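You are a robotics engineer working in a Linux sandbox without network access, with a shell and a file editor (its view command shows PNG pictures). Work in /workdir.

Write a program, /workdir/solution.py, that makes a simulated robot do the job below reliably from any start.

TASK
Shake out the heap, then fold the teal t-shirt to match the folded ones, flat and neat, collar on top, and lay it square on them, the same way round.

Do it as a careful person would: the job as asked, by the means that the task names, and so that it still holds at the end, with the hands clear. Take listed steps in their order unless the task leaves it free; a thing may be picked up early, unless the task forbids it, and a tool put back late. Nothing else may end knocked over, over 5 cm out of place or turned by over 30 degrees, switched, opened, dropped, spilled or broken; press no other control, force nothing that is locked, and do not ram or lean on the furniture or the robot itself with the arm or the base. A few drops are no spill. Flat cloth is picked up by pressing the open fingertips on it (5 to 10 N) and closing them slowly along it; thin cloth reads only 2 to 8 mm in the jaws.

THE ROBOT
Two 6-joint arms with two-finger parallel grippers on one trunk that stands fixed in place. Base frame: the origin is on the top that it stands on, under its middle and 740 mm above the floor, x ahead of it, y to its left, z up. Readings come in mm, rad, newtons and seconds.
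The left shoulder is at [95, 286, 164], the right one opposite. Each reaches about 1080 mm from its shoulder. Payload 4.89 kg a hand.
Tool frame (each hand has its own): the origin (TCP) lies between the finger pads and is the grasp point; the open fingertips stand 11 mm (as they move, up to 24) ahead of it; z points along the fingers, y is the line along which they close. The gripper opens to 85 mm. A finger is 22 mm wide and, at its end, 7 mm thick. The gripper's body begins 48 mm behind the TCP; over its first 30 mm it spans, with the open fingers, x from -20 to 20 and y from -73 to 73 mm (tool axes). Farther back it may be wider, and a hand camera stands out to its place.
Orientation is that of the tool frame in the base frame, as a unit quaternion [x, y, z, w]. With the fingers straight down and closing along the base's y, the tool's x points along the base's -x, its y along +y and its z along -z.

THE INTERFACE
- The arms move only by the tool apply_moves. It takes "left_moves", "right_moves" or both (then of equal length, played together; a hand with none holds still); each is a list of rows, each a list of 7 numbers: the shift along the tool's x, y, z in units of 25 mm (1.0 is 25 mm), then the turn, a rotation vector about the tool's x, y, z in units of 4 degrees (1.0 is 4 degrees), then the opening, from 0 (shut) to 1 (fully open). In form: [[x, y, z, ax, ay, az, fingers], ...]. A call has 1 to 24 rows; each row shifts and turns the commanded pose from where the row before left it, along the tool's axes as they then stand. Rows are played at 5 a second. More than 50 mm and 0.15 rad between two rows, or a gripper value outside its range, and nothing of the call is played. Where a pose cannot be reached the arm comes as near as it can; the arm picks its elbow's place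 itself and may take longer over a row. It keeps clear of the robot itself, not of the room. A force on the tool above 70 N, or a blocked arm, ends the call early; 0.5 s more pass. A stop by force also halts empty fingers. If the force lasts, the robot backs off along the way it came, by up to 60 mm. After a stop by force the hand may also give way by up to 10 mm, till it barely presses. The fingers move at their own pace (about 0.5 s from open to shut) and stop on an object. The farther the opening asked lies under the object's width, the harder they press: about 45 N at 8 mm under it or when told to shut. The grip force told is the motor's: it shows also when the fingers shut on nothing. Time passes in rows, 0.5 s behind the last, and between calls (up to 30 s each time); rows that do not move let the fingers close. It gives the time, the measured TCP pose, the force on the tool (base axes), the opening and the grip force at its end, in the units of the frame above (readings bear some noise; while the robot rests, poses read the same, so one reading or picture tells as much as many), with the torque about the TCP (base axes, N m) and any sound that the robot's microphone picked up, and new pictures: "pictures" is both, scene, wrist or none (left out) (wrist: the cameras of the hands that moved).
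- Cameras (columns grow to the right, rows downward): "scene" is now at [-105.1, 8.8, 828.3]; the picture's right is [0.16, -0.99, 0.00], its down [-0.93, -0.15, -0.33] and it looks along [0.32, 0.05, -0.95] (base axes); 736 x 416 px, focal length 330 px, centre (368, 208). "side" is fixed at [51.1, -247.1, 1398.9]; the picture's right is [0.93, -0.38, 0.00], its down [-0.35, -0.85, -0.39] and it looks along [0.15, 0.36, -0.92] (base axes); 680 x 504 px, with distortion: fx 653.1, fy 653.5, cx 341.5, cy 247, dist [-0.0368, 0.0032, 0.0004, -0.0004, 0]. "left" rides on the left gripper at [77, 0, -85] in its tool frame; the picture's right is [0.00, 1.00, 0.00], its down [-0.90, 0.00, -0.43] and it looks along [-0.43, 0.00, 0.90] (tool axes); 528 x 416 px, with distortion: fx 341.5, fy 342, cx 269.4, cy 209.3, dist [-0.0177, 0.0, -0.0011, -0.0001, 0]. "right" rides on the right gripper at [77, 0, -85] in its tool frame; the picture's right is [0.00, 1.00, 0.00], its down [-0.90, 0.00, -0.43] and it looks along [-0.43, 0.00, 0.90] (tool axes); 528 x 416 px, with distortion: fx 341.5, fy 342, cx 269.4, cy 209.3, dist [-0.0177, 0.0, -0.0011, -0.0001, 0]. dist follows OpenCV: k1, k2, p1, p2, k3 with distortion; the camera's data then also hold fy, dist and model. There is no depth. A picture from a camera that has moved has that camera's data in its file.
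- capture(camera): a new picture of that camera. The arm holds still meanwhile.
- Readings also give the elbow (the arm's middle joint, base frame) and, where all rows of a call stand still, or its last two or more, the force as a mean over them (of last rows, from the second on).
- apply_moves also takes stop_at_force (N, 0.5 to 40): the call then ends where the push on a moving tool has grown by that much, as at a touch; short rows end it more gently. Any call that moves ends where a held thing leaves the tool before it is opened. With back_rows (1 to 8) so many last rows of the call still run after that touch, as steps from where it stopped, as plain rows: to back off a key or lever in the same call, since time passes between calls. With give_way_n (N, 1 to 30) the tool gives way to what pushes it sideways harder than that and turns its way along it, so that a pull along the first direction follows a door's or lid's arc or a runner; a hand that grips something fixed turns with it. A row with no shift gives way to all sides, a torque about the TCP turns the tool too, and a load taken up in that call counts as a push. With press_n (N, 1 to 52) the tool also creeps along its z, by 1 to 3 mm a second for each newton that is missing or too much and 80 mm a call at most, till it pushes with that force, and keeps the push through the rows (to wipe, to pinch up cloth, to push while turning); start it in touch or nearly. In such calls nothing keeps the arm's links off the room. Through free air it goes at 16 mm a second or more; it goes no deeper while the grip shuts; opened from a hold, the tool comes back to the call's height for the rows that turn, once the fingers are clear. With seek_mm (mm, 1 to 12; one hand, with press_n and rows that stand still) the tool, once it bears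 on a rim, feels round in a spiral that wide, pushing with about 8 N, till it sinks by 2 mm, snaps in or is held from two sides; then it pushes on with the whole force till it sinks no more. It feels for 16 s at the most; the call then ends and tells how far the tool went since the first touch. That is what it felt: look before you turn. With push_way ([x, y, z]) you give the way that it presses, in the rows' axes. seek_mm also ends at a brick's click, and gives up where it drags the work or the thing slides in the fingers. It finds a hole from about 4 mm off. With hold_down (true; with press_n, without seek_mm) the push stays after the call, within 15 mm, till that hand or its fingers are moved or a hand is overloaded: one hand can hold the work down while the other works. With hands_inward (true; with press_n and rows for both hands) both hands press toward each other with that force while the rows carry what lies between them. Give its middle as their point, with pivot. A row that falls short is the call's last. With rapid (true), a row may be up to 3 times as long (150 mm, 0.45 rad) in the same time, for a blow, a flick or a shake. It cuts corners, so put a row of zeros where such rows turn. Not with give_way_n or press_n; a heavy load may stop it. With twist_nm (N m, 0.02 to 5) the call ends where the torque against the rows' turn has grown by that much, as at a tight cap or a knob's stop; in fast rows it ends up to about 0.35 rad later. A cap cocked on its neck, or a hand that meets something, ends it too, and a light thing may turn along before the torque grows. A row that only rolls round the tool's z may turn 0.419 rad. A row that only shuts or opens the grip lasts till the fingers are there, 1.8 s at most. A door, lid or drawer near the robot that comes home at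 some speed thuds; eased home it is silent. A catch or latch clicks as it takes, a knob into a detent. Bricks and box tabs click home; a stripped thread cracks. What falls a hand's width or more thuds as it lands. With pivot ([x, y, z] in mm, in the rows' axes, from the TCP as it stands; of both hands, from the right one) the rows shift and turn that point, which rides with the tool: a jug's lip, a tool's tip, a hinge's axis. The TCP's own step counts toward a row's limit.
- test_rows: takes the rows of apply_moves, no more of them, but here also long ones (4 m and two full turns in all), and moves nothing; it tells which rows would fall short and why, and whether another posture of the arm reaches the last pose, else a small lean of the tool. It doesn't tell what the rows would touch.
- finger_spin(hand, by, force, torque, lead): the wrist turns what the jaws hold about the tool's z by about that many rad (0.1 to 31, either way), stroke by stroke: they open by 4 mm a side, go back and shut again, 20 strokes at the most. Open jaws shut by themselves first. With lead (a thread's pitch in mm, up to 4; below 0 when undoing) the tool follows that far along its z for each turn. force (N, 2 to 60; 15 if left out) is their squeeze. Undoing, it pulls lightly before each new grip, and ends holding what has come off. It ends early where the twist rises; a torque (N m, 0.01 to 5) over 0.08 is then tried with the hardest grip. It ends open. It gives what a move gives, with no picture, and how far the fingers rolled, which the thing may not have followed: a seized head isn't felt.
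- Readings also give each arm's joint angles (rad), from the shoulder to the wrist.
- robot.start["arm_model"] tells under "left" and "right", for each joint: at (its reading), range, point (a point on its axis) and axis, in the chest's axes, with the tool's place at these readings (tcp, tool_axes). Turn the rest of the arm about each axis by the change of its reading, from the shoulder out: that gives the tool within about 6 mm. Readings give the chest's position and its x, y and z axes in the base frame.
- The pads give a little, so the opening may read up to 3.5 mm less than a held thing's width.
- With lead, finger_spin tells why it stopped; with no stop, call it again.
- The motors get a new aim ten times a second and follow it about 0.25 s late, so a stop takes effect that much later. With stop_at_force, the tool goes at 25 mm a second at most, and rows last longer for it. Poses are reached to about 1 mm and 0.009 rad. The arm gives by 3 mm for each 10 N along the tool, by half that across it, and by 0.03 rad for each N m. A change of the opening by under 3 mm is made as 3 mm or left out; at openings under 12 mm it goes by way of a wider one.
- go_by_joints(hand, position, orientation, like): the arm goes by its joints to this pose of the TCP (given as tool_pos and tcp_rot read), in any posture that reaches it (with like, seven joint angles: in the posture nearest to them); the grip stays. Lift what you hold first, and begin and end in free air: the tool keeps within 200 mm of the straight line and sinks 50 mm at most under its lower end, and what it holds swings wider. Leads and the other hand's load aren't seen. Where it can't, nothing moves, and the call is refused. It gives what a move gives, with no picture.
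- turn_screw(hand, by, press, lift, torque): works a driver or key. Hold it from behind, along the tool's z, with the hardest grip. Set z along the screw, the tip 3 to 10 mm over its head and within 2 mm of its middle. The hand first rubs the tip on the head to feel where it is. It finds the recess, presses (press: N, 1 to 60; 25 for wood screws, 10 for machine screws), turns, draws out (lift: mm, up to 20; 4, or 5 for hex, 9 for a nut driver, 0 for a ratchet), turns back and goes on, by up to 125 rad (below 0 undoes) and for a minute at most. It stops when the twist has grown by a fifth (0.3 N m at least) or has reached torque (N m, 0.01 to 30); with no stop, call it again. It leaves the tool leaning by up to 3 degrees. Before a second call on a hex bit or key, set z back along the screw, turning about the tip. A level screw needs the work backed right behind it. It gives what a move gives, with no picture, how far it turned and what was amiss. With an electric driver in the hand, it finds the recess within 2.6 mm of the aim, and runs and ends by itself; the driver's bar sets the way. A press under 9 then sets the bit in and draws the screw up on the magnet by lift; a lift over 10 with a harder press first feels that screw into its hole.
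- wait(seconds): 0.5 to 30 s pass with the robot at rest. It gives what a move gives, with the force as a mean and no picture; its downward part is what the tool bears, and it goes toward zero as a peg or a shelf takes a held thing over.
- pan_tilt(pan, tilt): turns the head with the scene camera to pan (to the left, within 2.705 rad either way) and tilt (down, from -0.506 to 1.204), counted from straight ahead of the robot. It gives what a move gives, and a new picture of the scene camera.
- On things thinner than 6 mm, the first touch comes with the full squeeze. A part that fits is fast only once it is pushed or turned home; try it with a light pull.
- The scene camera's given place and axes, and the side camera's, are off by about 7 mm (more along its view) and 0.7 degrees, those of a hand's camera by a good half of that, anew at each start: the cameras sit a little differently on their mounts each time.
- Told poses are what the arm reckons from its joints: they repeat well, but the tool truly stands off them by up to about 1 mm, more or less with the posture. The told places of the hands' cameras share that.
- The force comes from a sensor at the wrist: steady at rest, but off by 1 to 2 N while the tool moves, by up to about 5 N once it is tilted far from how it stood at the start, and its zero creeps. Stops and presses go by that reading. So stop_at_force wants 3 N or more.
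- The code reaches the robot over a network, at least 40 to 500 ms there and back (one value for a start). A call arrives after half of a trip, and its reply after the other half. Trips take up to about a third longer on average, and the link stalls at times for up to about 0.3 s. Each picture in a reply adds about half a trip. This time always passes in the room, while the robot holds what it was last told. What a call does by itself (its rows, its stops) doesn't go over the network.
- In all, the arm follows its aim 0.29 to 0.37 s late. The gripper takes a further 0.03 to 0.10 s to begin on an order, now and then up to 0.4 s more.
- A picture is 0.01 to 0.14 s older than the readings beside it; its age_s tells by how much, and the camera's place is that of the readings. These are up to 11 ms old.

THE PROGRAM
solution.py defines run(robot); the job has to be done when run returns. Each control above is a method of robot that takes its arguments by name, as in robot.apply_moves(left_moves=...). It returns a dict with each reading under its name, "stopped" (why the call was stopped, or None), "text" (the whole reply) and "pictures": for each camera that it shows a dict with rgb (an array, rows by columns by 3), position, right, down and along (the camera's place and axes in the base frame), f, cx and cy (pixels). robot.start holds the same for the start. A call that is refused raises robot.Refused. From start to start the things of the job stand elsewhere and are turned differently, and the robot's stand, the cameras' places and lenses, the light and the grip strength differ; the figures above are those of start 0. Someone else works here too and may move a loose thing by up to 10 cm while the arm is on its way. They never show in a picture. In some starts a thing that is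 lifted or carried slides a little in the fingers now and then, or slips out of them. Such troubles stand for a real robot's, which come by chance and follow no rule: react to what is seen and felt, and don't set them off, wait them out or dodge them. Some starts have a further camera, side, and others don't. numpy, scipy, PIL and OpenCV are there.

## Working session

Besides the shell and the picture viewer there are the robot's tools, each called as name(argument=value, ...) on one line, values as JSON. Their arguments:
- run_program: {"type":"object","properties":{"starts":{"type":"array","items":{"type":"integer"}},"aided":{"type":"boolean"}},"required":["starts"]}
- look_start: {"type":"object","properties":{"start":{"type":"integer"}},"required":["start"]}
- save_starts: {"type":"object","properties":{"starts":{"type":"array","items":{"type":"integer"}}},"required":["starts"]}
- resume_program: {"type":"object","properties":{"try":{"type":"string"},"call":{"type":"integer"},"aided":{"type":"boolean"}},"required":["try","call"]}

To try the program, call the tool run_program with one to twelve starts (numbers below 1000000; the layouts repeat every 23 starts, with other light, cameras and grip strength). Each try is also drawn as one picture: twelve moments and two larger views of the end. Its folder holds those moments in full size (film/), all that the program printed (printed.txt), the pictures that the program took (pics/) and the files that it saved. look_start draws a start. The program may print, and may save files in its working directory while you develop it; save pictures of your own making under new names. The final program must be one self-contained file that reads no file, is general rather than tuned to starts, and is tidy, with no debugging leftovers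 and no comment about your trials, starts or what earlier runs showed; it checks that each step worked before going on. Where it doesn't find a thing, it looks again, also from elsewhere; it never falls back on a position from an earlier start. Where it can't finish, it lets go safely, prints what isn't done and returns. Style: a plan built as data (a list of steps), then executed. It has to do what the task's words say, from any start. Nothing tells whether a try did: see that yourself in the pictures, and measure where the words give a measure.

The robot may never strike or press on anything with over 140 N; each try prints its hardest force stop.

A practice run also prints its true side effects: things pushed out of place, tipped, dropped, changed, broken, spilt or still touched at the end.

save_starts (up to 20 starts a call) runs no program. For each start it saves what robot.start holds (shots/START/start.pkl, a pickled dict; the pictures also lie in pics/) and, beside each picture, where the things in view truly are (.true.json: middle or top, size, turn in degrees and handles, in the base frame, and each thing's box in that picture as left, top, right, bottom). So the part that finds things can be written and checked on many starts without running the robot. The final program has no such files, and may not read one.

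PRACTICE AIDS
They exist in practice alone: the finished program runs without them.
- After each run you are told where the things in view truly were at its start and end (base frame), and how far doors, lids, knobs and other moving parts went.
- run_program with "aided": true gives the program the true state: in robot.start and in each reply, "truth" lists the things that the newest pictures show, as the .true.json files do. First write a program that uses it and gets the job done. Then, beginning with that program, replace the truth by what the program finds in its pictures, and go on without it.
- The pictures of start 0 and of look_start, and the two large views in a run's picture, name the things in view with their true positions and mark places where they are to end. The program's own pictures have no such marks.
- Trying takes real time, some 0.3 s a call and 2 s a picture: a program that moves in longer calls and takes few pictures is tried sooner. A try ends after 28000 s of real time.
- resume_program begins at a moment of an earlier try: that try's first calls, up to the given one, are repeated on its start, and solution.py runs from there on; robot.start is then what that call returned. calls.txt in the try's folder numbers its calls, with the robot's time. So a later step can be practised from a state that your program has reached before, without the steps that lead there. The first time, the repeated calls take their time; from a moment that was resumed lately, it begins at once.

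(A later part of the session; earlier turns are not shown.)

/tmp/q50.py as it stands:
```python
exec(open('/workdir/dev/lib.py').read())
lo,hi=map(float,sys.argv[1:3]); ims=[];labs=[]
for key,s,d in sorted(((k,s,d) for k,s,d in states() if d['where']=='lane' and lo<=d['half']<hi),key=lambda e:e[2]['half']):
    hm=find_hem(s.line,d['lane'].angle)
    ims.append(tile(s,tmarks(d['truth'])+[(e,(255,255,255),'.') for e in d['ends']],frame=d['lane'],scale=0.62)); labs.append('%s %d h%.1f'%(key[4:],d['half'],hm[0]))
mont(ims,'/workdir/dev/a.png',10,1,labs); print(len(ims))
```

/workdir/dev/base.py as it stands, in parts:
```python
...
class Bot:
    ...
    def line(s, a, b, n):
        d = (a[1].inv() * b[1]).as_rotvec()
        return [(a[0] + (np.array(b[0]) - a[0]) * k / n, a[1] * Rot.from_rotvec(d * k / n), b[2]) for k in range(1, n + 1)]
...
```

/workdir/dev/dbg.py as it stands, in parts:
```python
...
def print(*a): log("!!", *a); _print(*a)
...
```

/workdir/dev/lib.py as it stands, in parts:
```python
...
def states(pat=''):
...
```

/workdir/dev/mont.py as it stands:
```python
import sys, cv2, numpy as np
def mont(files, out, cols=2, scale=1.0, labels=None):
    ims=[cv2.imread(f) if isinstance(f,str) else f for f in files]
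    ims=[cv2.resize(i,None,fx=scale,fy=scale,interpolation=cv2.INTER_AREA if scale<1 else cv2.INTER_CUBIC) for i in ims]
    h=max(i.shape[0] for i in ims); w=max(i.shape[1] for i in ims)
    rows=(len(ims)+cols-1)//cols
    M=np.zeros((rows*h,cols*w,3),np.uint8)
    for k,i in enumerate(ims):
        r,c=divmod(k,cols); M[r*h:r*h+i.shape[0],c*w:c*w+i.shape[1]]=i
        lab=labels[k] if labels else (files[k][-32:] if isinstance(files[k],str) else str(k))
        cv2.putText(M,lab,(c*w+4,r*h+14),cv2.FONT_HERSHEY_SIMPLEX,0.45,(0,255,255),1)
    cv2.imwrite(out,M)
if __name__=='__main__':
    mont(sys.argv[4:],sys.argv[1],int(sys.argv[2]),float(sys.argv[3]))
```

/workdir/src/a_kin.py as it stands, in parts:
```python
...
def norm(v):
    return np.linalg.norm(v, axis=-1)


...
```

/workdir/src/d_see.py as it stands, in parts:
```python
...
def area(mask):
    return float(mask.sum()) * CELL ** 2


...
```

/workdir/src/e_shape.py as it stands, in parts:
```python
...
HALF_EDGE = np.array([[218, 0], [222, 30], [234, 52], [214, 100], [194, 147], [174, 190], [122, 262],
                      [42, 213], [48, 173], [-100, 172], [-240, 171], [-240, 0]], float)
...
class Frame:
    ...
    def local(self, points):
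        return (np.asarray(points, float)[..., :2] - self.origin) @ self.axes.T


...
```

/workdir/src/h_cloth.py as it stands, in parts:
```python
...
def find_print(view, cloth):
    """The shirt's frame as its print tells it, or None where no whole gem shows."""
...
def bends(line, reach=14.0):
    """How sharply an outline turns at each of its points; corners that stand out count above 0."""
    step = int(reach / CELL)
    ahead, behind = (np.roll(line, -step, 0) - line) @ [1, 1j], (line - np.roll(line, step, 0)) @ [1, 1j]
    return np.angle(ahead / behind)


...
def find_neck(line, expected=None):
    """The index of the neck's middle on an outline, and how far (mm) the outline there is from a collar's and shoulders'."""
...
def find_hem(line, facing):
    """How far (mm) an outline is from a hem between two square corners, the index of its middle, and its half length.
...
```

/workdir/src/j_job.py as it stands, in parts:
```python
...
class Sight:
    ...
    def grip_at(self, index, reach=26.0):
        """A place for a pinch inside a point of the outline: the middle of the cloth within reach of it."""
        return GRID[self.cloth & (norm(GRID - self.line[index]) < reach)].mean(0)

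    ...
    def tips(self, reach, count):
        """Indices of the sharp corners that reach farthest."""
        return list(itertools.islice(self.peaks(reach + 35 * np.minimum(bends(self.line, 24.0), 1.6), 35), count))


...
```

View /workdir/dev/a.png

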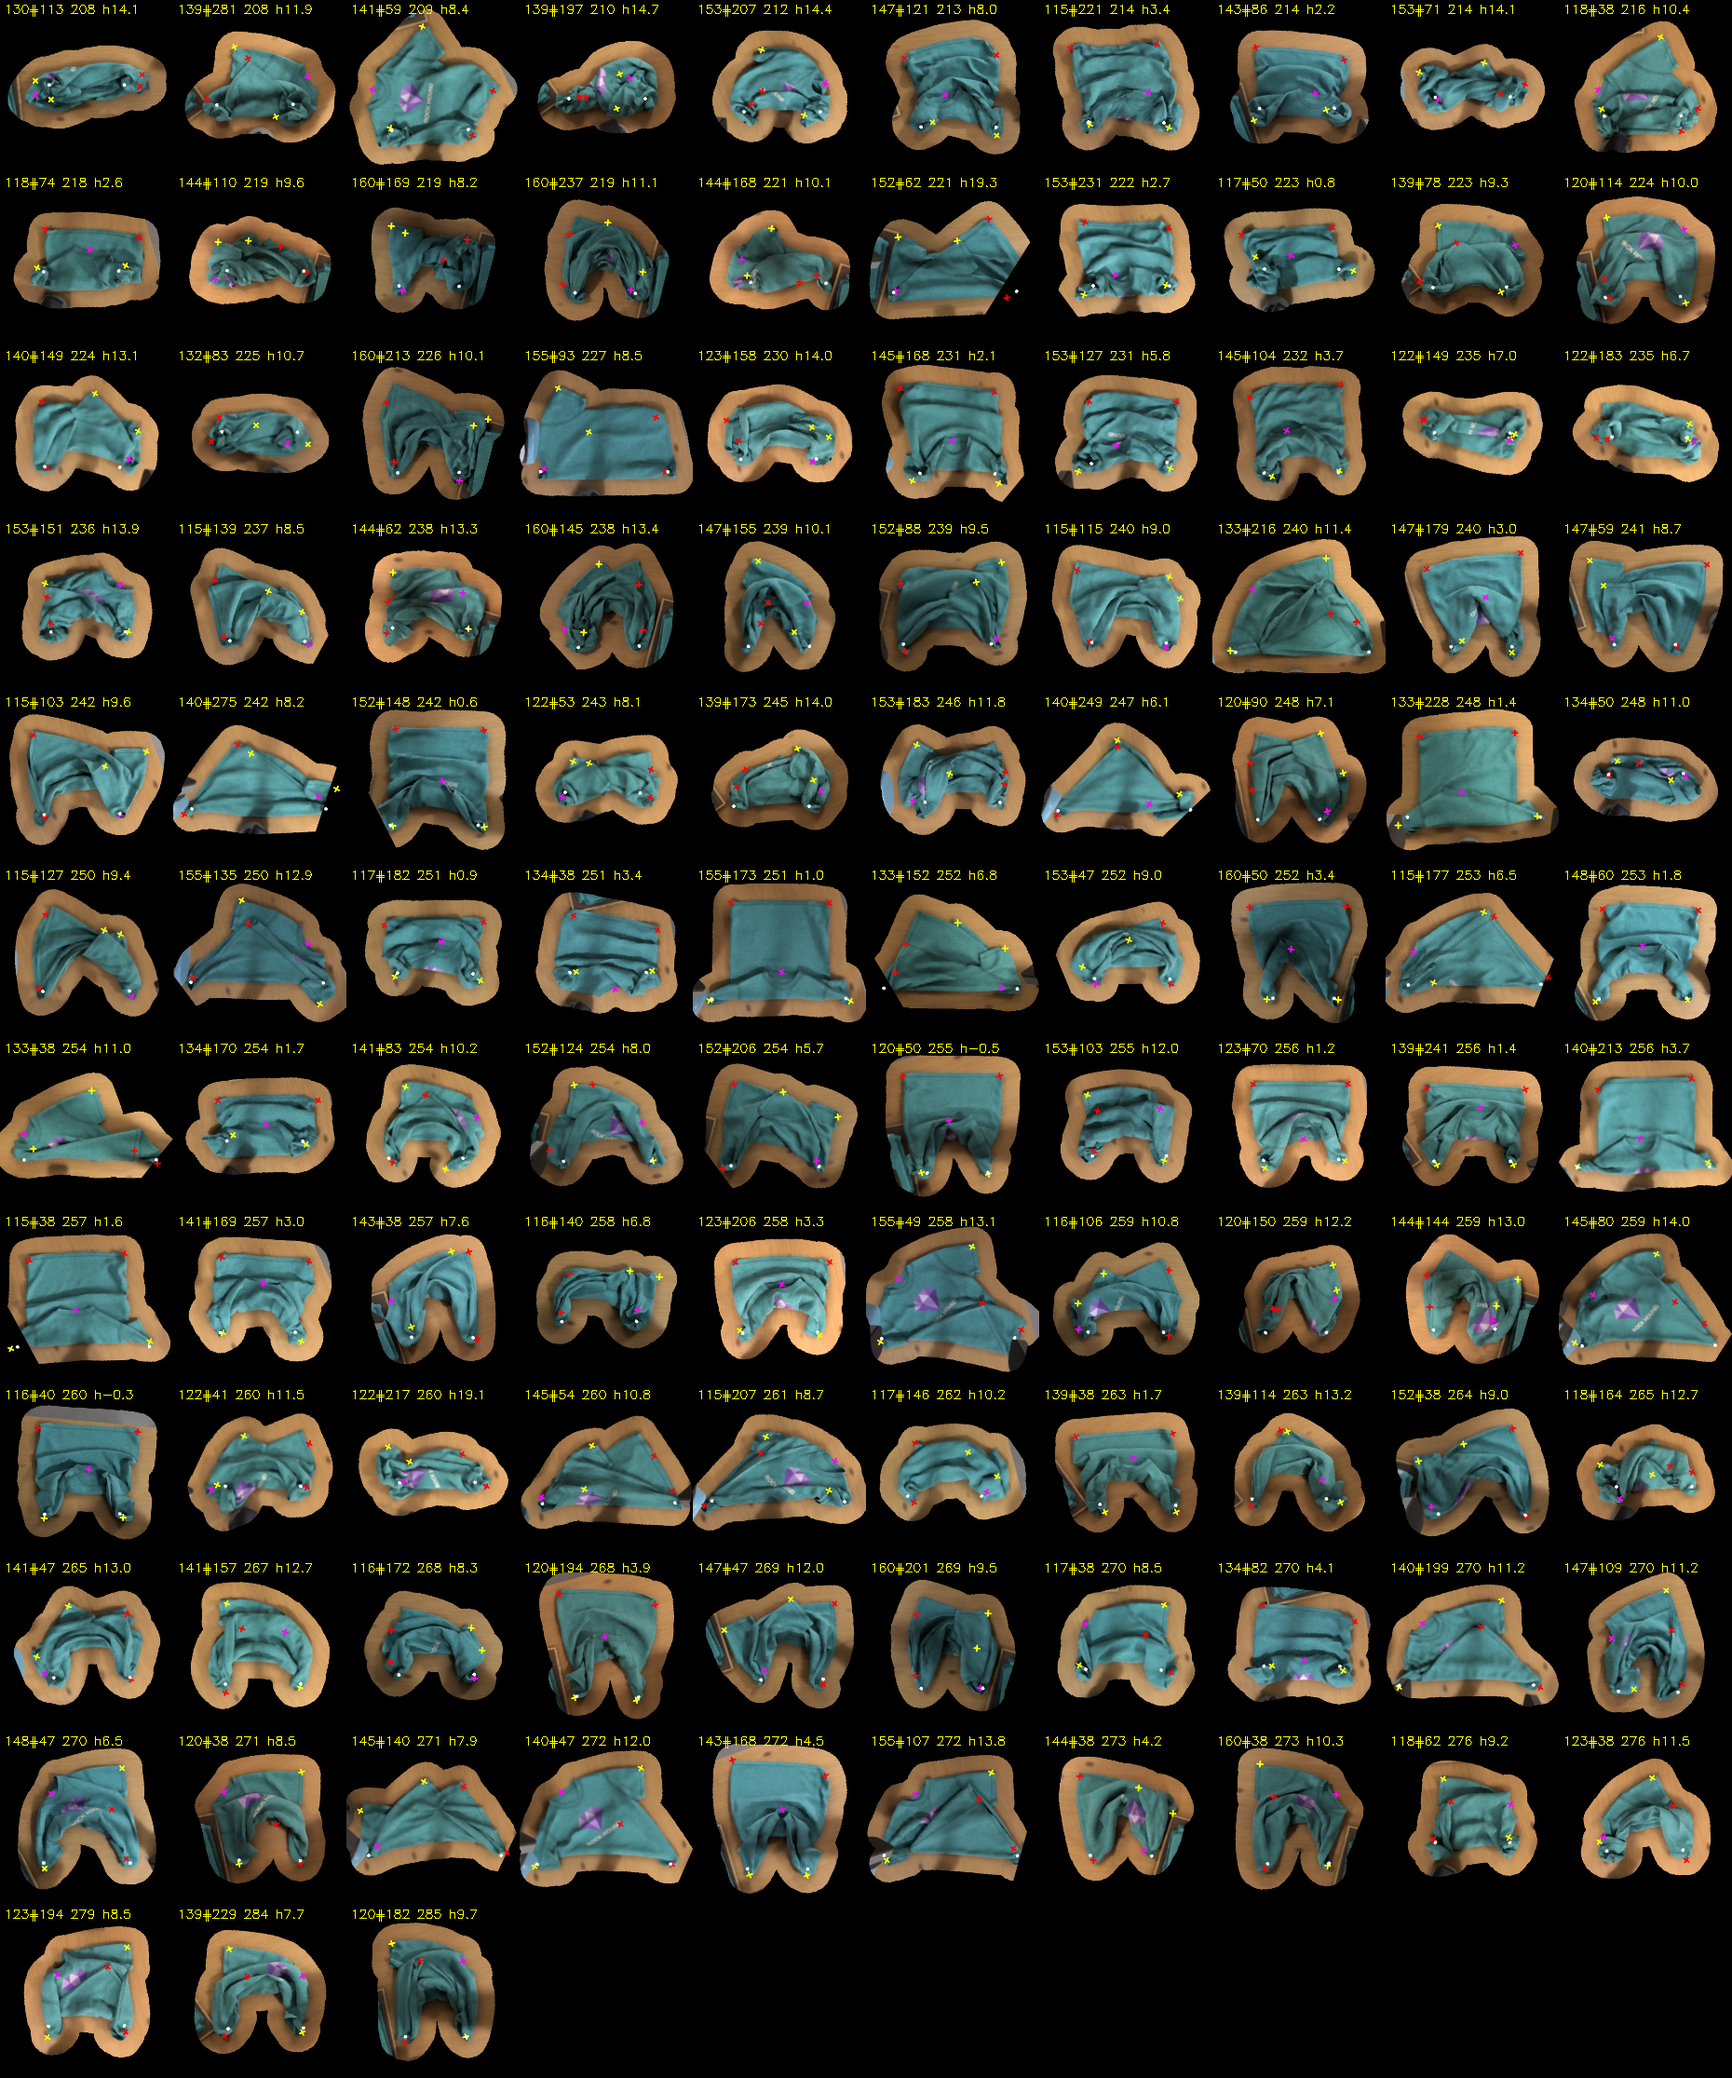

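```bash
cd /workdir; python3 /tmp/q50.py 0 205
```

```text
89
```

View /workdir/dev/a.png

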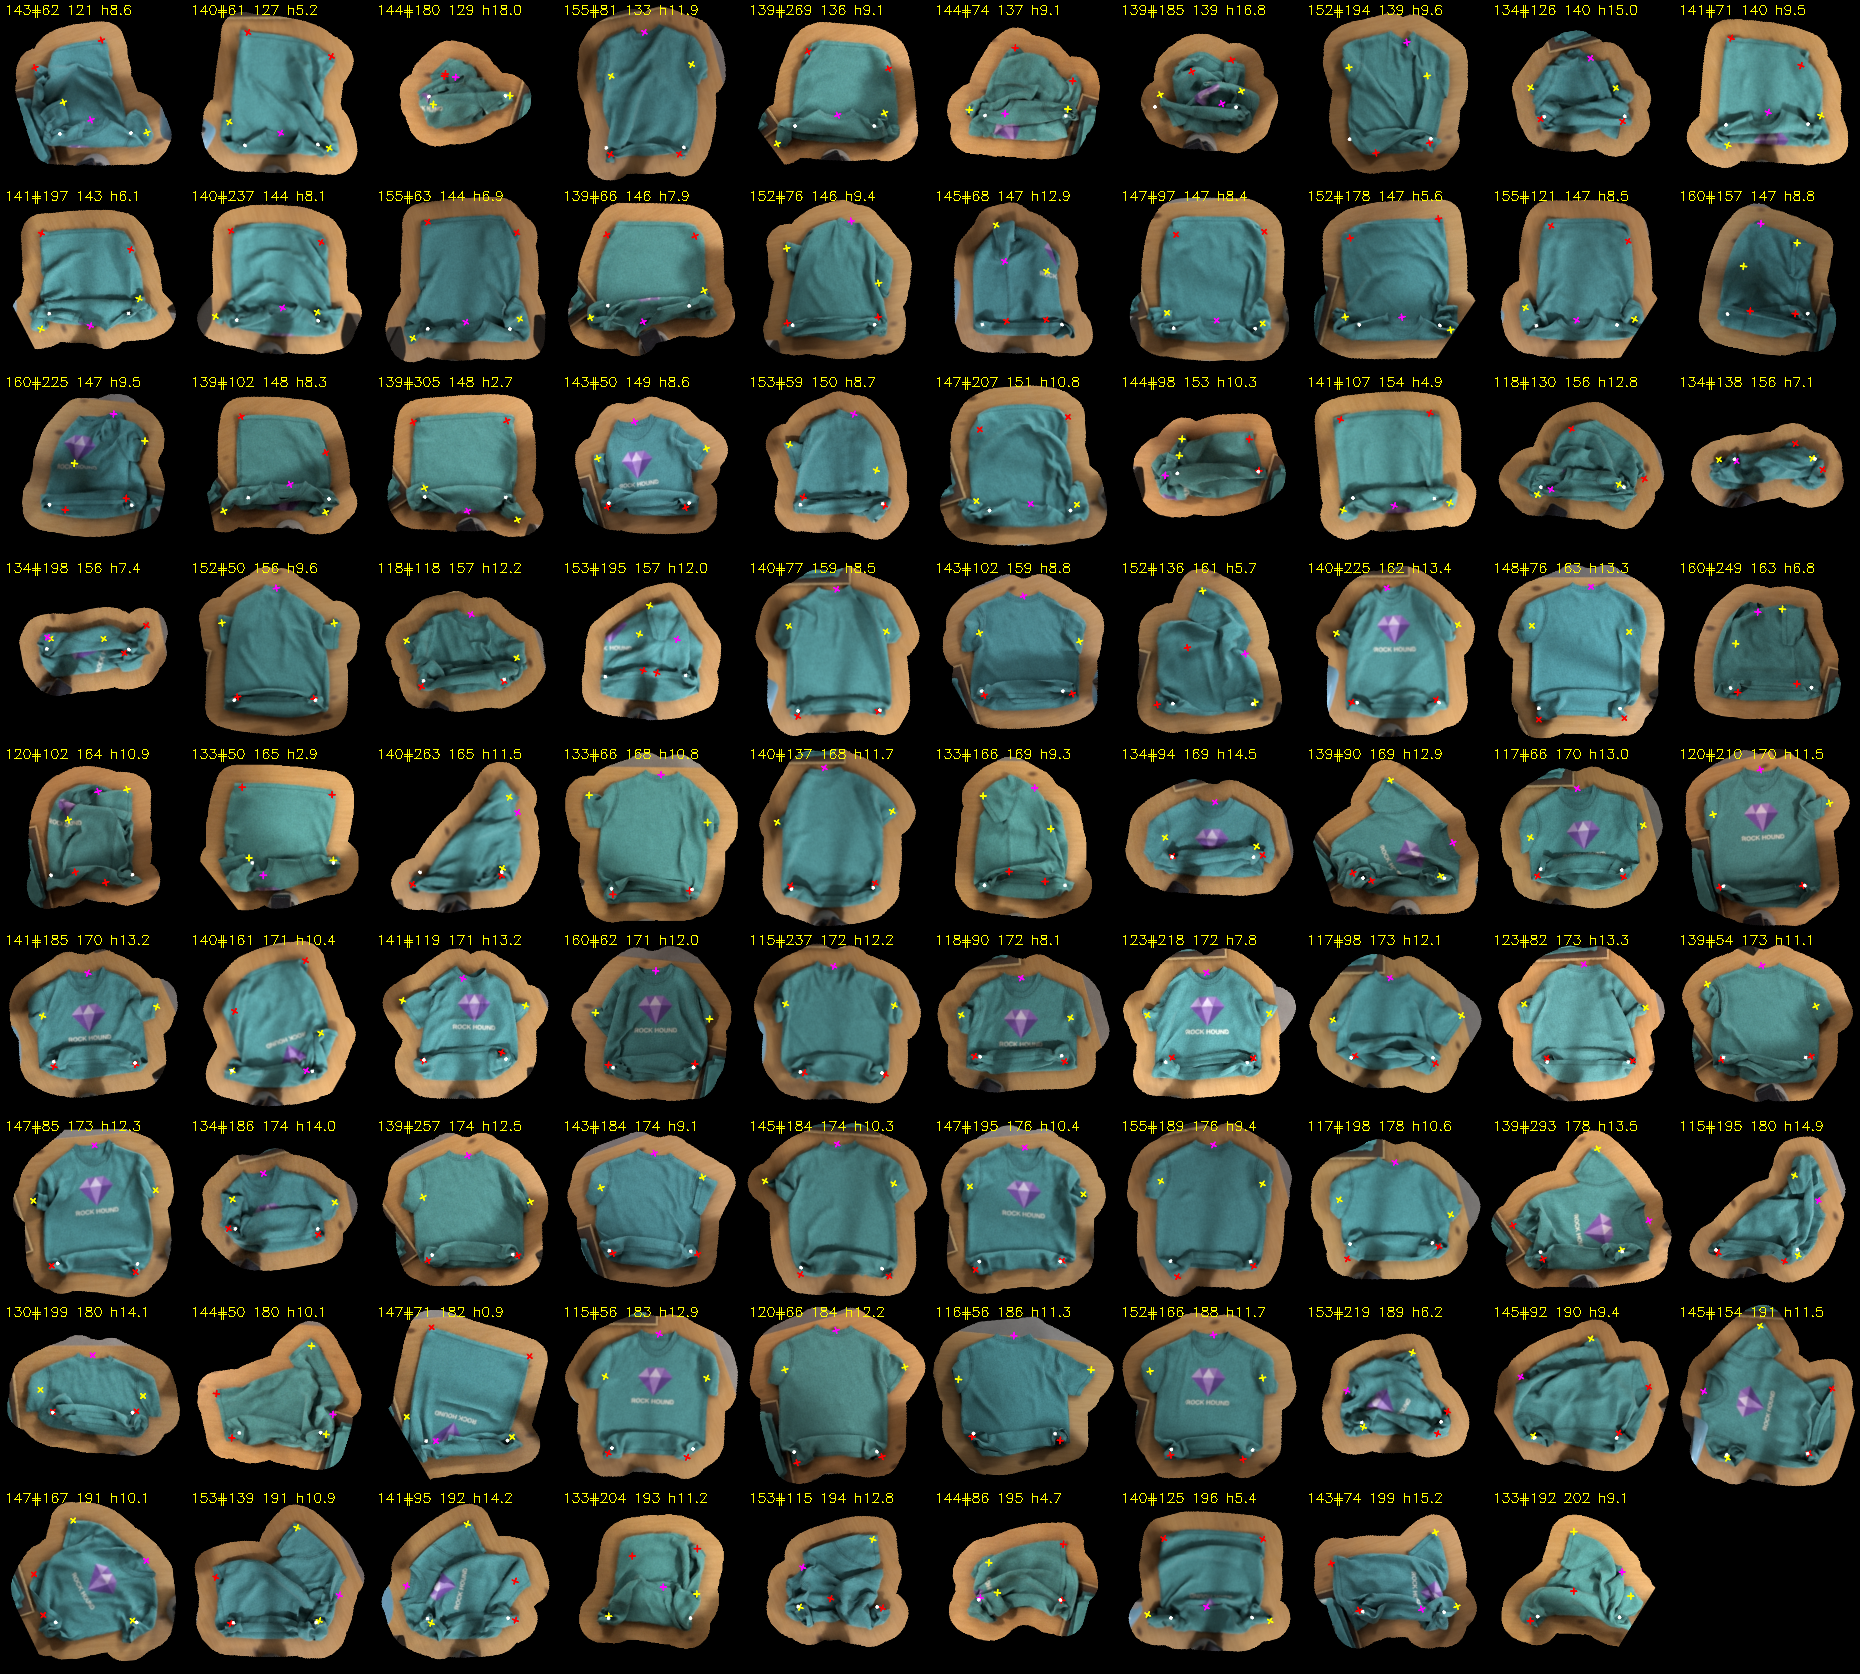

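```bash
cd /workdir; cat > /tmp/q51.py <<'EOF'
exec(open('/workdir/dev/lib.py').read())
def cls(P,T):
    d=norm(T[:,:2]-P)-[0,0,15,15,10]; k=int(np.argmin(d)); return 'HHSSN'[k]+str(k%2) if d[k]<45 else '--'
rows=[]
for key,s,d in states():
    if d['where']!='lane' or d['truth'] is None: continue
    lane=d['lane']; hm=find_hem(s.line,lane.angle)[0]; pr=find_print(s.view,s.cloth)
    al,ac=lane.local(s.line).T; n=len(s.line)
    exp=pr and pr(HALF_EDGE[0]); nk,nm=find_neck(s.line,exp)
    if hm<5 or area(s.cloth)<5e4: continue
    low=s.tips(al,1)[0]; b=bends(s.line,24.)
    far=[s.tips(al+sg*0.7*ac,1)[0] for sg in(1,-1)]
    E=d['ends'][np.argsort(-lane.local(d['ends'])[:,1])]
    ends=[s.tips(-norm(s.line-e),1)[0] for e in E]
    T=d['truth']; c=lambda i:cls(s.grip_at(i,30),T)
    # outline is ccw: + goes to the left at the far end
    ch=[norm(s.line[(low+sg*80)%n]-s.line[low]) for sg in(1,-1)]; dr=[al[low]-al[(low+sg*65)%n] for sg in(1,-1)]
    rows.append((d['half'],'%-12s h%3d a%3d hem%4.1f nk%4.1f %s| low %s b%.1f off%4d | far %s %s b%.1f %.1f d%3d dal%4d| ends %s %s | ch %4d dr %4d'%(key[4:],d['half'],area(s.cloth)/1e3,hm,nm,'P' if pr else '-',c(low),b[low],ac[low]-lane.local(E)[:,1].mean(),c(far[0]),c(far[1]),b[far[0]],b[far[1]],norm(s.line[far[0]]-s.line[far[1]]),al[far[0]]-al[far[1]],c(ends[0]),c(ends[1]),ch[0]-ch[1],dr[0]-dr[1])))
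for _,r in sorted(rows): print(r)
EOF
OMP_NUM_THREADS=1 python3 /tmp/q51.py
```

```text
143#62       h121 a 88 hem 8.6 nk 4.1 -| low H1 b1.1 off -29 | far H0 H1 b1.3 1.1 d232 dal -84| ends -- S0 | ch    1 dr -107
140#61       h127 a118 hem 5.2 nk 3.6 -| low H0 b1.5 off 130 | far H0 H1 b1.5 1.2 d315 dal  92| ends -- S0 | ch    0 dr  114
155#81       h133 a122 hem11.9 nk 3.2 -| low N0 b1.1 off  45 | far N0 -- b1.1 0.5 d202 dal  29| ends H1 H0 | ch    4 dr   72
139#269      h136 a102 hem 9.1 nk 3.9 -| low H1 b0.5 off  56 | far H1 H0 b0.5 0.5 d231 dal  33| ends -- -- | ch   -4 dr  104
144#74       h137 a 77 hem 9.1 nk 4.2 -| low H0 b1.2 off  30 | far H0 H1 b1.2 1.5 d214 dal  94| ends S1 S0 | ch    3 dr   43
139#185      h139 a 58 hem16.8 nk 4.5 -| low -- b0.4 off  -9 | far H1 H0 b0.6 0.9 d218 dal  -9| ends S0 S1 | ch  -13 dr   54
152#194      h139 a113 hem 9.6 nk 3.3 -| low N0 b1.3 off -71 | far S0 N0 b0.8 1.3 d228 dal -44| ends -- H0 | ch  -14 dr  -64
134#126      h140 a 65 hem15.0 nk 3.9 -| low N0 b0.7 off  27 | far -- N0 b0.5 1.0 d153 dal  19| ends H1 H0 | ch    5 dr   16
141#71       h140 a107 hem 9.5 nk 3.1 -| low H0 b1.2 off 127 | far H0 H1 b1.2 1.0 d261 dal  43| ends -- -- | ch    0 dr  120
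141#197      h143 a100 hem 6.1 nk 2.7 -| low H0 b1.3 off 153 | far H0 -- b1.3 0.6 d261 dal  -4| ends S1 -- | ch   -2 dr  139
140#237      h144 a112 hem 8.1 nk 4.5 -| low H0 b0.9 off 138 | far H0 H1 b1.0 0.5 d275 dal  10| ends -- -- | ch    0 dr  144
155#63       h144 a132 hem 6.9 nk 3.5 -| low H0 b1.3 off 149 | far H0 -- b1.3 0.8 d259 dal -16| ends S1 S0 | ch    0 dr  143
139#66       h146 a114 hem 7.9 nk 3.8 -| low -- b0.9 off  95 | far -- H0 b0.9 0.5 d244 dal  13| ends S0 -- | ch   -2 dr  114
152#76       h146 a110 hem 9.4 nk 3.6 -| low N0 b0.6 off -24 | far S0 N0 b1.7 0.6 d247 dal -59| ends H1 -- | ch    0 dr   -7
145#68       h147 a 89 hem12.9 nk 3.4 -| low S1 b1.1 off  33 | far S1 S1 b0.9 1.1 d 55 dal -12| ends -- -- | ch    1 dr    6
147#97       h147 a134 hem 8.4 nk 3.6 -| low H0 b0.6 off 127 | far H0 H1 b0.6 0.5 d281 dal  24| ends -- S0 | ch   -2 dr  126
152#178      h147 a133 hem 5.6 nk 4.0 -| low H1 b1.3 off-136 | far H0 H1 b0.8 1.3 d324 dal -55| ends S1 S0 | ch    0 dr -125
155#121      h147 a124 hem 8.5 nk 4.2 -| low H0 b0.9 off  93 | far H0 -- b0.9 0.6 d250 dal  16| ends -- S0 | ch   -3 dr  124
160#157      h147 a 91 hem 8.8 nk 3.5 -| low N0 b0.8 off  34 | far N0 S1 b0.8 1.3 d199 dal  77| ends -- -- | ch   -6 dr   47
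160#225      h147 a 90 hem 9.5 nk 4.8 P| low N0 b0.9 off -93 | far -- N0 b0.7 0.9 d133 dal -12| ends -- H1 | ch   15 dr  -76
139#102      h148 a 90 hem 8.3 nk 3.6 -| low H0 b1.2 off 155 | far H0 -- b1.2 0.7 d245 dal  19| ends -- S0 | ch    0 dr  129
143#50       h149 a 88 hem 8.6 nk 1.8 P| low -- b0.9 off  -8 | far N0 S0 b1.1 1.3 d303 dal  86| ends H0 H1 | ch  -12 dr  -24
153#59       h150 a 89 hem 8.7 nk 3.0 -| low N0 b0.8 off   6 | far S0 N0 b1.6 0.6 d256 dal -92| ends H1 H0 | ch    3 dr    0
147#207      h151 a129 hem10.8 nk 4.0 -| low -- b0.1 off   6 | far H0 H1 b0.6 0.9 d277 dal   0| ends -- S0 | ch   17 dr  -18
144#98       h153 a 60 hem10.3 nk 3.2 -| low H0 b1.3 off-109 | far S1 H0 b1.5 1.4 d224 dal -12| ends -- H1 | ch    3 dr -108
118#130      h156 a 72 hem12.8 nk 3.6 -| low -- b0.6 off -41 | far H1 -- b0.3 0.5 d 98 dal -23| ends S0 S1 | ch   -7 dr  -21
152#50       h156 a127 hem 9.6 nk 4.4 -| low N0 b0.8 off  27 | far S0 S1 b1.6 1.4 d381 dal  10| ends H1 H0 | ch   -1 dr   30
118#118      h157 a 77 hem12.2 nk 1.0 -| low N0 b0.9 off  22 | far S0 N0 b1.0 0.9 d275 dal -82| ends H1 H0 | ch    1 dr   15
153#195      h157 a 81 hem12.0 nk 3.4 -| low -- b0.9 off -78 | far -- -- b0.6 0.9 d231 dal-109| ends -- -- | ch   -1 dr  -58
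140#77       h159 a133 hem 8.5 nk 1.5 -| low N0 b1.0 off -28 | far -- -- b0.9 0.5 d208 dal  39| ends H1 H0 | ch   -3 dr  -30
143#102      h159 a123 hem 8.8 nk 1.3 -| low N0 b0.9 off -56 | far N0 N0 b0.9 0.9 d106 dal   0| ends H1 H0 | ch   -6 dr  -51
152#136      h161 a105 hem 5.7 nk 3.2 -| low S0 b1.1 off  42 | far S0 S0 b1.1 1.1 d  3 dal  -1| ends -- S1 | ch  -19 dr   48
140#225      h162 a127 hem13.4 nk 2.4 P| low N0 b0.6 off -14 | far N0 -- b0.6 0.6 d101 dal -15| ends H0 H1 | ch   -4 dr  -33
148#76       h163 a145 hem13.3 nk 1.5 -| low N0 b1.0 off -86 | far S0 N0 b0.6 1.0 d266 dal -69| ends H1 H0 | ch   -2 dr  -62
160#249      h163 a 92 hem 6.8 nk 2.9 -| low S1 b1.3 off-101 | far N0 S1 b0.5 1.3 d184 dal  15| ends -- -- | ch   -2 dr -126
120#102      h164 a 81 hem10.9 nk 4.3 -| low S0 b1.2 off-125 | far -- S0 b0.3 1.2 d221 dal  -2| ends -- -- | ch    1 dr -151
140#263      h165 a 69 hem11.5 nk 2.5 -| low S0 b1.3 off-124 | far S0 S0 b1.2 1.2 d 11 dal   0| ends H0 H1 | ch   15 dr    3
133#66       h168 a143 hem10.8 nk 1.6 -| low N0 b1.0 off  19 | far S0 N0 b1.2 0.9 d309 dal -72| ends H1 H0 | ch    4 dr   32
140#137      h168 a132 hem11.7 nk 3.8 -| low N0 b0.7 off -17 | far N0 -- b0.8 0.1 d233 dal  60| ends H1 H0 | ch  -14 dr  -20
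133#166      h169 a 98 hem 9.3 nk 2.6 -| low -- b0.8 off  45 | far S0 N0 b0.9 0.5 d178 dal -24| ends -- -- | ch  -21 dr    5
134#94       h169 a 85 hem14.5 nk 0.1 P| low -- b0.7 off  60 | far S1 N0 b0.5 0.7 d271 dal -73| ends -- -- | ch    6 dr   53
139#90       h169 a105 hem12.9 nk-0.1 P| low S1 b1.3 off  58 | far S1 S1 b1.3 1.2 d  1 dal   0| ends H0 S0 | ch  -16 dr   43
117#66       h170 a107 hem13.0 nk 0.5 P| low N0 b0.8 off -37 | far N0 -- b0.9 0.6 d243 dal  48| ends H0 H1 | ch   -4 dr  -30
120#210      h170 a143 hem11.5 nk 0.4 P| low -- b1.0 off -45 | far N0 S0 b0.9 1.6 d293 dal 103| ends H0 H1 | ch   -1 dr  -50
141#185      h170 a114 hem13.2 nk 0.5 P| low N0 b0.9 off -26 | far -- S0 b0.9 1.4 d298 dal  84| ends H0 H1 | ch   -5 dr  -48
140#161      h171 a113 hem10.4 nk 5.9 P| low H0 b1.1 off-100 | far -- H0 b0.3 1.1 d187 dal -40| ends S0 N0 | ch    2 dr  -94
141#119      h171 a106 hem13.2 nk 2.7 P| low N0 b1.2 off  28 | far S1 S0 b1.3 1.6 d409 dal   5| ends H0 H1 | ch   12 dr   53
160#62       h171 a113 hem12.0 nk 1.3 P| low N0 b0.8 off -59 | far -- N0 b0.8 0.8 d114 dal  -5| ends H0 H1 | ch   -5 dr  -74
115#237      h172 a126 hem12.2 nk 2.0 -| low N0 b1.1 off -29 | far N0 N0 b0.9 1.1 d109 dal   6| ends H1 H0 | ch   -5 dr  -54
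118#90       h172 a108 hem 8.1 nk 0.3 P| low N0 b1.0 off -56 | far N0 -- b0.9 0.4 d237 dal  55| ends H0 H1 | ch   -5 dr  -45
123#218      h172 a114 hem 7.8 nk 2.1 P| low -- b1.2 off  56 | far -- S0 b1.2 1.7 d306 dal 121| ends -- H1 | ch    8 dr   92
117#98       h173 a 97 hem12.1 nk 2.1 -| low N0 b1.0 off -49 | far N0 -- b0.6 0.9 d115 dal   6| ends H1 H0 | ch   -9 dr  -78
123#82       h173 a114 hem13.3 nk 3.3 -| low N0 b0.8 off -35 | far S0 N0 b1.2 0.8 d295 dal-131| ends H1 H0 | ch   -2 dr  -70
139#54       h173 a125 hem11.1 nk 1.2 -| low N0 b0.9 off  54 | far S0 -- b1.2 0.4 d371 dal -47| ends H1 -- | ch    4 dr   48
147#85       h173 a138 hem12.3 nk 1.1 P| low N0 b1.0 off -37 | far -- -- b0.9 0.4 d212 dal  32| ends H0 H1 | ch   -3 dr  -29
134#186      h174 a 77 hem14.0 nk 2.0 -| low N0 b1.0 off   2 | far -- S0 b0.9 0.8 d312 dal  79| ends H0 H1 | ch   -6 dr   -8
139#257      h174 a124 hem12.5 nk 1.3 -| low N0 b1.0 off -29 | far -- N0 b0.6 1.0 d249 dal -75| ends H1 H0 | ch   -4 dr  -60
143#184      h174 a118 hem 9.1 nk 1.1 -| low N0 b0.8 off  37 | far S0 S1 b0.5 1.4 d399 dal  25| ends H1 H0 | ch    5 dr   22
145#184      h174 a146 hem10.3 nk 1.3 -| low N0 b1.0 off  59 | far S0 S1 b1.7 0.4 d422 dal -60| ends H1 H0 | ch    5 dr   57
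147#195      h176 a135 hem10.4 nk 0.3 P| low N0 b0.8 off  34 | far -- -- b0.5 0.9 d220 dal -37| ends H0 H1 | ch    4 dr   33
155#189      h176 a140 hem 9.4 nk 1.3 -| low N0 b0.9 off -61 | far S0 N0 b0.3 0.9 d236 dal -57| ends H1 H0 | ch   -5 dr  -63
117#198      h178 a109 hem10.6 nk 1.8 -| low N0 b0.9 off  40 | far -- N0 b0.3 0.6 d233 dal -45| ends H1 H0 | ch    5 dr   33
139#293      h178 a113 hem13.5 nk 0.7 P| low S1 b1.1 off -35 | far S1 S1 b1.1 1.1 d  5 dal   0| ends H1 S0 | ch  -17 dr   23
115#195      h180 a 68 hem14.9 nk 3.5 -| low -- b0.9 off-172 | far S0 -- b0.9 0.9 d 47 dal  -6| ends H0 S1 | ch   -2 dr  -32
130#199      h180 a 88 hem14.1 nk 1.0 -| low N0 b0.9 off  45 | far S0 S1 b0.7 0.6 d385 dal   5| ends H1 -- | ch    4 dr   32
144#50       h180 a 89 hem10.1 nk 3.5 -| low S0 b1.1 off-100 | far H1 S0 b1.3 1.1 d344 dal-163| ends H0 S1 | ch  -23 dr  -14
115#56       h183 a138 hem12.9 nk-0.0 P| low -- b0.8 off  35 | far -- -- b0.4 0.4 d346 dal  18| ends H0 H1 | ch    5 dr   35
120#66       h184 a145 hem12.2 nk 1.7 -| low -- b1.0 off  58 | far -- N0 b0.5 0.9 d255 dal -70| ends H1 H0 | ch    7 dr   44
116#56       h186 a130 hem11.3 nk 1.4 -| low N0 b1.0 off -48 | far -- S1 b0.6 1.3 d439 dal  61| ends H1 H0 | ch   -5 dr  -51
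152#166      h188 a139 hem11.7 nk 0.6 P| low -- b0.8 off  56 | far S1 -- b0.6 0.6 d406 dal -11| ends H0 H1 | ch    4 dr   40
153#219      h189 a 70 hem 6.2 nk 2.6 P| low S0 b1.0 off -37 | far -- S0 b0.9 1.0 d212 dal -62| ends S1 H1 | ch    4 dr  -95
145#92       h190 a118 hem 9.4 nk 4.1 -| low S1 b1.1 off -67 | far N0 -- b0.8 1.1 d399 dal -74| ends S0 -- | ch   29 dr  -31
145#154      h191 a139 hem11.5 nk 2.3 P| low S0 b1.2 off  12 | far S0 S0 b1.1 1.2 d  5 dal   0| ends S1 H0 | ch   18 dr  -30
147#167      h191 a117 hem10.1 nk 5.1 P| low S1 b1.3 off  84 | far S1 -- b1.3 0.2 d133 dal  28| ends H1 S0 | ch   -2 dr   84
153#139      h191 a109 hem10.9 nk 2.9 -| low S0 b1.0 off -64 | far H1 S0 b1.2 1.0 d300 dal-143| ends H0 S1 | ch  -14 dr   30
141#95       h192 a107 hem14.2 nk 0.8 P| low S0 b1.2 off  -8 | far S0 S0 b1.1 1.2 d  3 dal   0| ends S1 H0 | ch   14 dr  -41
133#204      h193 a 79 hem11.2 nk 2.8 -| low -- b0.3 off -70 | far H1 -- b0.6 0.6 d211 dal -13| ends S0 -- | ch   17 dr  -53
153#115      h194 a 74 hem12.8 nk 3.6 -| low S1 b1.2 off-123 | far N0 S1 b1.0 1.2 d239 dal -56| ends S0 H1 | ch   32 dr  -95
140#125      h196 a106 hem 5.4 nk 4.0 -| low H0 b1.0 off-160 | far H1 H0 b0.9 1.0 d316 dal   4| ends -- S1 | ch    3 dr -144
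143#74       h199 a 82 hem15.2 nk 3.9 -| low S1 b1.3 off -97 | far H0 S1 b1.5 1.3 d329 dal -75| ends -- -- | ch   -5 dr  -45
133#192      h202 a 67 hem 9.1 nk 4.1 -| low S0 b1.1 off  20 | far S0 -- b1.1 0.3 d123 dal  44| ends H1 -- | ch    0 dr   66
139#281      h208 a 70 hem11.9 nk 2.7 -| low S0 b1.2 off  69 | far S0 N0 b1.2 1.0 d242 dal  54| ends H1 -- | ch  -18 dr  106
141#59       h209 a120 hem 8.4 nk 0.7 P| low S0 b1.2 off  11 | far S0 S0 b1.2 1.2 d  1 dal   0| ends S1 H0 | ch   21 dr  -22
153#207      h212 a 64 hem14.4 nk 4.1 -| low S1 b0.8 off  73 | far S1 -- b1.3 0.2 d189 dal   2| ends -- -- | ch  -18 dr   79
147#121      h213 a 87 hem 8.0 nk 4.6 -| low -- b0.4 off -49 | far H0 H1 b0.7 0.4 d295 dal -33| ends S1 S0 | ch   17 dr  -59
118#38       h216 a 83 hem10.4 nk 2.2 -| low S0 b1.2 off -71 | far -- S0 b0.8 1.2 d240 dal-126| ends -- H1 | ch   16 dr  -53
160#237      h219 a 58 hem11.1 nk 3.2 -| low -- b1.2 off  97 | far -- -- b1.2 0.2 d195 dal  56| ends -- N0 | ch   -2 dr   89
144#168      h221 a 50 hem10.1 nk 3.7 -| low S0 b1.0 off  49 | far -- -- b0.6 0.7 d281 dal  89| ends S1 -- | ch    5 dr  -22
152#62       h221 a 88 hem19.3 nk 4.7 -| low H1 b1.1 off-113 | far S0 H1 b1.1 1.1 d312 dal -62| ends N0 -- | ch    0 dr  -25
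139#78       h223 a 71 hem 9.3 nk 3.3 -| low S0 b1.1 off 106 | far S0 N0 b1.1 1.0 d251 dal  30| ends H1 S1 | ch   -6 dr  121
120#114      h224 a 84 hem10.0 nk 4.7 P| low S1 b1.1 off 130 | far S1 N0 b1.1 0.5 d239 dal   3| ends H0 S0 | ch   -9 dr  139
140#149      h224 a 69 hem13.1 nk 3.0 -| low S0 b1.2 off -32 | far H0 S0 b0.9 1.1 d176 dal -35| ends H1 N0 | ch   -8 dr  -51
160#213      h226 a 72 hem10.1 nk 4.2 -| low -- b1.1 off 116 | far -- S1 b1.1 1.5 d346 dal 130| ends H1 N0 | ch   -5 dr   71
155#93       h227 a114 hem 8.5 nk 2.1 -| low S1 b1.1 off 158 | far S1 H0 b1.1 0.7 d372 dal  89| ends N0 H1 | ch   13 dr   45
123#158      h230 a 57 hem14.0 nk 2.9 -| low -- b0.2 off   8 | far -- S0 b0.8 0.4 d309 dal  42| ends -- N0 | ch   -2 dr  -28
153#127      h231 a 81 hem 5.8 nk 4.4 -| low H0 b1.3 off-169 | far H1 H0 b0.5 1.3 d295 dal  23| ends -- S1 | ch    3 dr -149
122#183      h235 a 52 hem 6.7 nk 3.0 -| low -- b1.4 off 163 | far -- S0 b1.4 1.1 d318 dal  63| ends H0 S0 | ch  -30 dr  105
153#151      h236 a 57 hem13.9 nk 3.3 -| low -- b0.8 off -50 | far S1 N0 b1.2 1.1 d297 dal  29| ends H0 S0 | ch   11 dr  -54
115#139      h237 a 57 hem 8.5 nk 4.1 -| low -- b1.5 off 165 | far -- S1 b1.5 0.9 d234 dal  76| ends H1 N0 | ch   -8 dr   65
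144#62       h238 a 63 hem13.3 nk 5.8 P| low -- b1.2 off -83 | far S1 -- b1.3 1.2 d212 dal  -8| ends H0 S0 | ch    8 dr  -85
160#145      h238 a 71 hem13.4 nk 3.7 -| low -- b1.2 off -97 | far S1 -- b1.1 1.2 d122 dal  -6| ends S0 -- | ch  -17 dr -102
147#155      h239 a 55 hem10.1 nk 1.7 -| low S0 b1.1 off  85 | far S0 N0 b1.1 0.8 d231 dal 118| ends -- -- | ch  -11 dr   66
152#88       h239 a 89 hem 9.5 nk 2.6 -| low S1 b0.6 off-169 | far -- S1 b0.5 0.7 d330 dal -22| ends H1 N0 | ch    3 dr  -72
115#115      h240 a 77 hem 9.0 nk 2.4 -| low H0 b1.3 off 180 | far H0 S0 b1.3 1.1 d314 dal  46| ends H1 N0 | ch   -4 dr  104
133#216      h240 a122 hem11.4 nk 3.5 -| low S1 b1.2 off -95 | far N0 S1 b0.3 1.2 d261 dal -80| ends S0 -- | ch    7 dr  -91
147#59       h241 a 96 hem 8.7 nk 4.6 -| low S1 b1.2 off 182 | far S1 H0 b1.2 1.4 d395 dal  13| ends N0 H1 | ch   20 dr   89
115#103      h242 a 82 hem 9.6 nk 3.3 -| low H1 b1.3 off 170 | far H1 S0 b1.3 1.1 d392 dal  60| ends H0 N0 | ch   -1 dr  104
140#275      h242 a 79 hem 8.2 nk 4.1 -| low H1 b1.0 off  74 | far H1 S0 b1.0 1.4 d351 dal 139| ends H0 N0 | ch    0 dr   51
139#173      h245 a 51 hem14.0 nk 4.4 -| low S0 b1.3 off -95 | far H0 S0 b0.8 1.3 d196 dal -74| ends -- -- | ch  -22 dr  -26
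153#183      h246 a 64 hem11.8 nk 4.1 -| low S0 b1.1 off 157 | far S0 -- b1.1 1.2 d268 dal   3| ends N0 -- | ch    7 dr   67
140#249      h247 a 66 hem 6.1 nk 4.3 -| low S1 b1.0 off  28 | far S1 S0 b1.0 1.3 d323 dal 181| ends H0 S0 | ch    3 dr   30
120#90       h248 a 74 hem 7.1 nk 3.8 -| low -- b1.4 off 108 | far -- S0 b1.4 1.0 d217 dal   0| ends -- N0 | ch   -2 dr   99
115#127      h250 a 62 hem 9.4 nk 3.7 -| low H1 b1.4 off 114 | far H1 S1 b1.4 0.9 d246 dal  88| ends H0 N0 | ch   -3 dr   46
155#135      h250 a 91 hem12.9 nk 2.5 -| low S1 b1.0 off  61 | far S1 -- b1.0 0.8 d233 dal  87| ends H0 -- | ch  -10 dr   82
133#152      h252 a 88 hem 6.8 nk 3.8 -| low -- b1.3 off 109 | far -- S0 b1.3 0.7 d317 dal 125| ends -- N0 | ch    5 dr   81
153#47       h252 a 54 hem 9.0 nk 4.2 -| low H1 b1.2 off -91 | far -- H1 b0.4 1.2 d232 dal -55| ends N0 H0 | ch   10 dr  -69
115#177      h253 a 92 hem 6.5 nk 2.5 -| low S1 b1.0 off -44 | far N0 S1 b0.8 1.0 d262 dal -98| ends -- H0 | ch   -1 dr  -66
133#38       h254 a 72 hem11.0 nk 3.1 -| low S0 b1.2 off -14 | far -- S0 b1.0 1.2 d242 dal -92| ends S1 H1 | ch   19 dr  -69
141#83       h254 a 65 hem10.2 nk 4.7 -| low S1 b1.0 off  72 | far S1 -- b1.0 0.6 d240 dal  56| ends H0 S0 | ch   -9 dr  103
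152#124      h254 a 63 hem 8.0 nk 5.0 P| low S1 b1.3 off 123 | far S1 N0 b1.3 0.7 d243 dal  75| ends -- S0 | ch    1 dr   98
152#206      h254 a 81 hem 5.7 nk 3.3 -| low H0 b1.0 off 138 | far H0 S1 b1.0 1.3 d378 dal 111| ends H1 N0 | ch    0 dr   87
153#103      h255 a 59 hem12.0 nk 4.3 -| low S0 b1.3 off 159 | far S0 -- b1.3 1.0 d246 dal  -6| ends H1 S1 | ch   -6 dr  148
143#38       h257 a 66 hem 7.6 nk 4.7 -| low H1 b1.3 off -86 | far N0 H1 b0.8 1.3 d287 dal-107| ends S0 H0 | ch   -5 dr -110
155#49       h258 a116 hem13.1 nk 0.6 P| low S0 b1.3 off -89 | far -- S0 b0.7 1.3 d242 dal -71| ends S1 H1 | ch   20 dr  -94
116#106      h259 a 58 hem10.8 nk 3.9 -| low H0 b1.3 off-124 | far S0 H0 b1.2 1.3 d209 dal -32| ends N0 H1 | ch   -1 dr  -61
144#144      h259 a 64 hem13.0 nk10.3 P| low -- b1.3 off  55 | far -- S1 b1.3 1.2 d257 dal  87| ends -- N0 | ch   -7 dr   28
145#80       h259 a103 hem14.0 nk 3.0 P| low S0 b1.2 off -36 | far -- S0 b0.2 1.2 d169 dal -44| ends S1 -- | ch   34 dr  -86
122#41       h260 a 67 hem11.5 nk 4.9 -| low H0 b1.3 off-132 | far S0 H0 b1.0 1.3 d193 dal  -9| ends N0 H1 | ch    0 dr  -73
145#54       h260 a 80 hem10.8 nk 4.5 -| low -- b1.3 off-103 | far -- -- b0.3 1.3 d238 dal -70| ends N0 -- | ch  -12 dr  -46
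115#207      h261 a 83 hem 8.7 nk 4.2 P| low S1 b1.2 off  65 | far S1 N0 b1.2 0.5 d246 dal  70| ends H0 -- | ch   -5 dr   86
117#146      h262 a 55 hem10.2 nk 3.5 -| low H1 b1.4 off  96 | far H1 -- b1.4 1.4 d273 dal  24| ends H0 N0 | ch   -6 dr  116
152#38       h264 a 76 hem 9.0 nk 4.2 -| low H1 b1.2 off-102 | far S0 H1 b1.3 1.2 d353 dal-106| ends N0 H0 | ch    0 dr  -84
141#47       h265 a 60 hem13.0 nk 3.5 -| low S1 b1.3 off  79 | far S1 H1 b1.3 1.3 d196 dal  16| ends N0 H0 | ch    6 dr   65
141#157      h267 a 71 hem12.7 nk 5.5 -| low S0 b1.3 off 148 | far S0 N0 b1.3 0.3 d245 dal  53| ends H1 S1 | ch  -19 dr  112
116#172      h268 a 53 hem 8.3 nk 3.4 -| low -- b1.4 off 114 | far -- S0 b1.4 1.1 d234 dal  60| ends -- N0 | ch   -2 dr   80
147#47       h269 a 69 hem12.0 nk 4.2 -| low H1 b1.4 off-143 | far S0 H1 b1.1 1.4 d390 dal -87| ends N0 H0 | ch   -6 dr -129
160#201      h269 a 70 hem 9.5 nk 3.5 -| low -- b1.3 off 102 | far -- S1 b1.3 1.1 d224 dal  48| ends H0 N0 | ch   -4 dr   77
117#38       h270 a 70 hem 8.5 nk 3.9 -| low S1 b1.3 off-154 | far -- S1 b0.9 1.3 d247 dal -14| ends S0 H0 | ch    8 dr -135
140#199      h270 a 89 hem11.2 nk 2.7 -| low S0 b1.0 off-122 | far N0 S0 b0.6 1.1 d239 dal -35| ends -- H1 | ch   20 dr -109
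147#109      h270 a 75 hem11.2 nk 3.1 -| low S0 b1.3 off -68 | far N0 S0 b1.2 1.3 d238 dal-107| ends S1 H1 | ch    0 dr  -77
148#47       h270 a 80 hem 6.5 nk 2.6 P| low S0 b1.2 off-127 | far N0 S0 b1.0 1.3 d239 dal -35| ends S1 H1 | ch    6 dr -115
120#38       h271 a 71 hem 8.5 nk 4.0 -| low S0 b1.3 off-110 | far N0 S0 b0.8 1.3 d240 dal -15| ends S1 H1 | ch    7 dr -126
145#140      h271 a 80 hem 7.9 nk 4.0 -| low S1 b1.1 off  28 | far S0 H1 b1.3 1.3 d353 dal -79| ends N0 H0 | ch   25 dr   63
140#47       h272 a108 hem12.0 nk 0.6 P| low S0 b1.2 off-131 | far -- S0 b0.8 1.3 d242 dal -36| ends S1 H1 | ch   22 dr -106
155#107      h272 a 98 hem13.8 nk 1.8 -| low S0 b1.3 off-150 | far -- S0 b1.0 1.3 d238 dal -24| ends S1 H1 | ch   14 dr -111
160#38       h273 a 76 hem10.3 nk 3.8 -| low S1 b1.3 off 142 | far S1 N0 b1.4 0.8 d249 dal  51| ends H0 S0 | ch  -12 dr  106
118#62       h276 a 63 hem 9.2 nk 3.6 -| low S0 b1.3 off 110 | far S0 N0 b1.3 1.5 d240 dal  46| ends H1 S1 | ch   -5 dr  107
123#38       h276 a 54 hem11.5 nk 4.2 -| low S1 b1.3 off -37 | far S1 S1 b1.2 1.3 d  3 dal   1| ends S0 H0 | ch    5 dr  -43
123#194      h279 a 76 hem 8.5 nk 9.2 P| low S0 b1.3 off-150 | far -- S0 b1.2 1.3 d232 dal -27| ends S1 H1 | ch   12 dr -112
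139#229      h284 a 61 hem 7.7 nk 9.6 P| low S1 b1.3 off 138 | far S1 -- b1.3 0.4 d207 dal  33| ends H0 S0 | ch   -8 dr  106
120#182      h285 a 72 hem 9.7 nk 4.0 -| low S0 b0.8 off 145 | far S0 N0 b0.8 1.2 d248 dal  34| ends H1 S1 | ch  -20 dr  108
```

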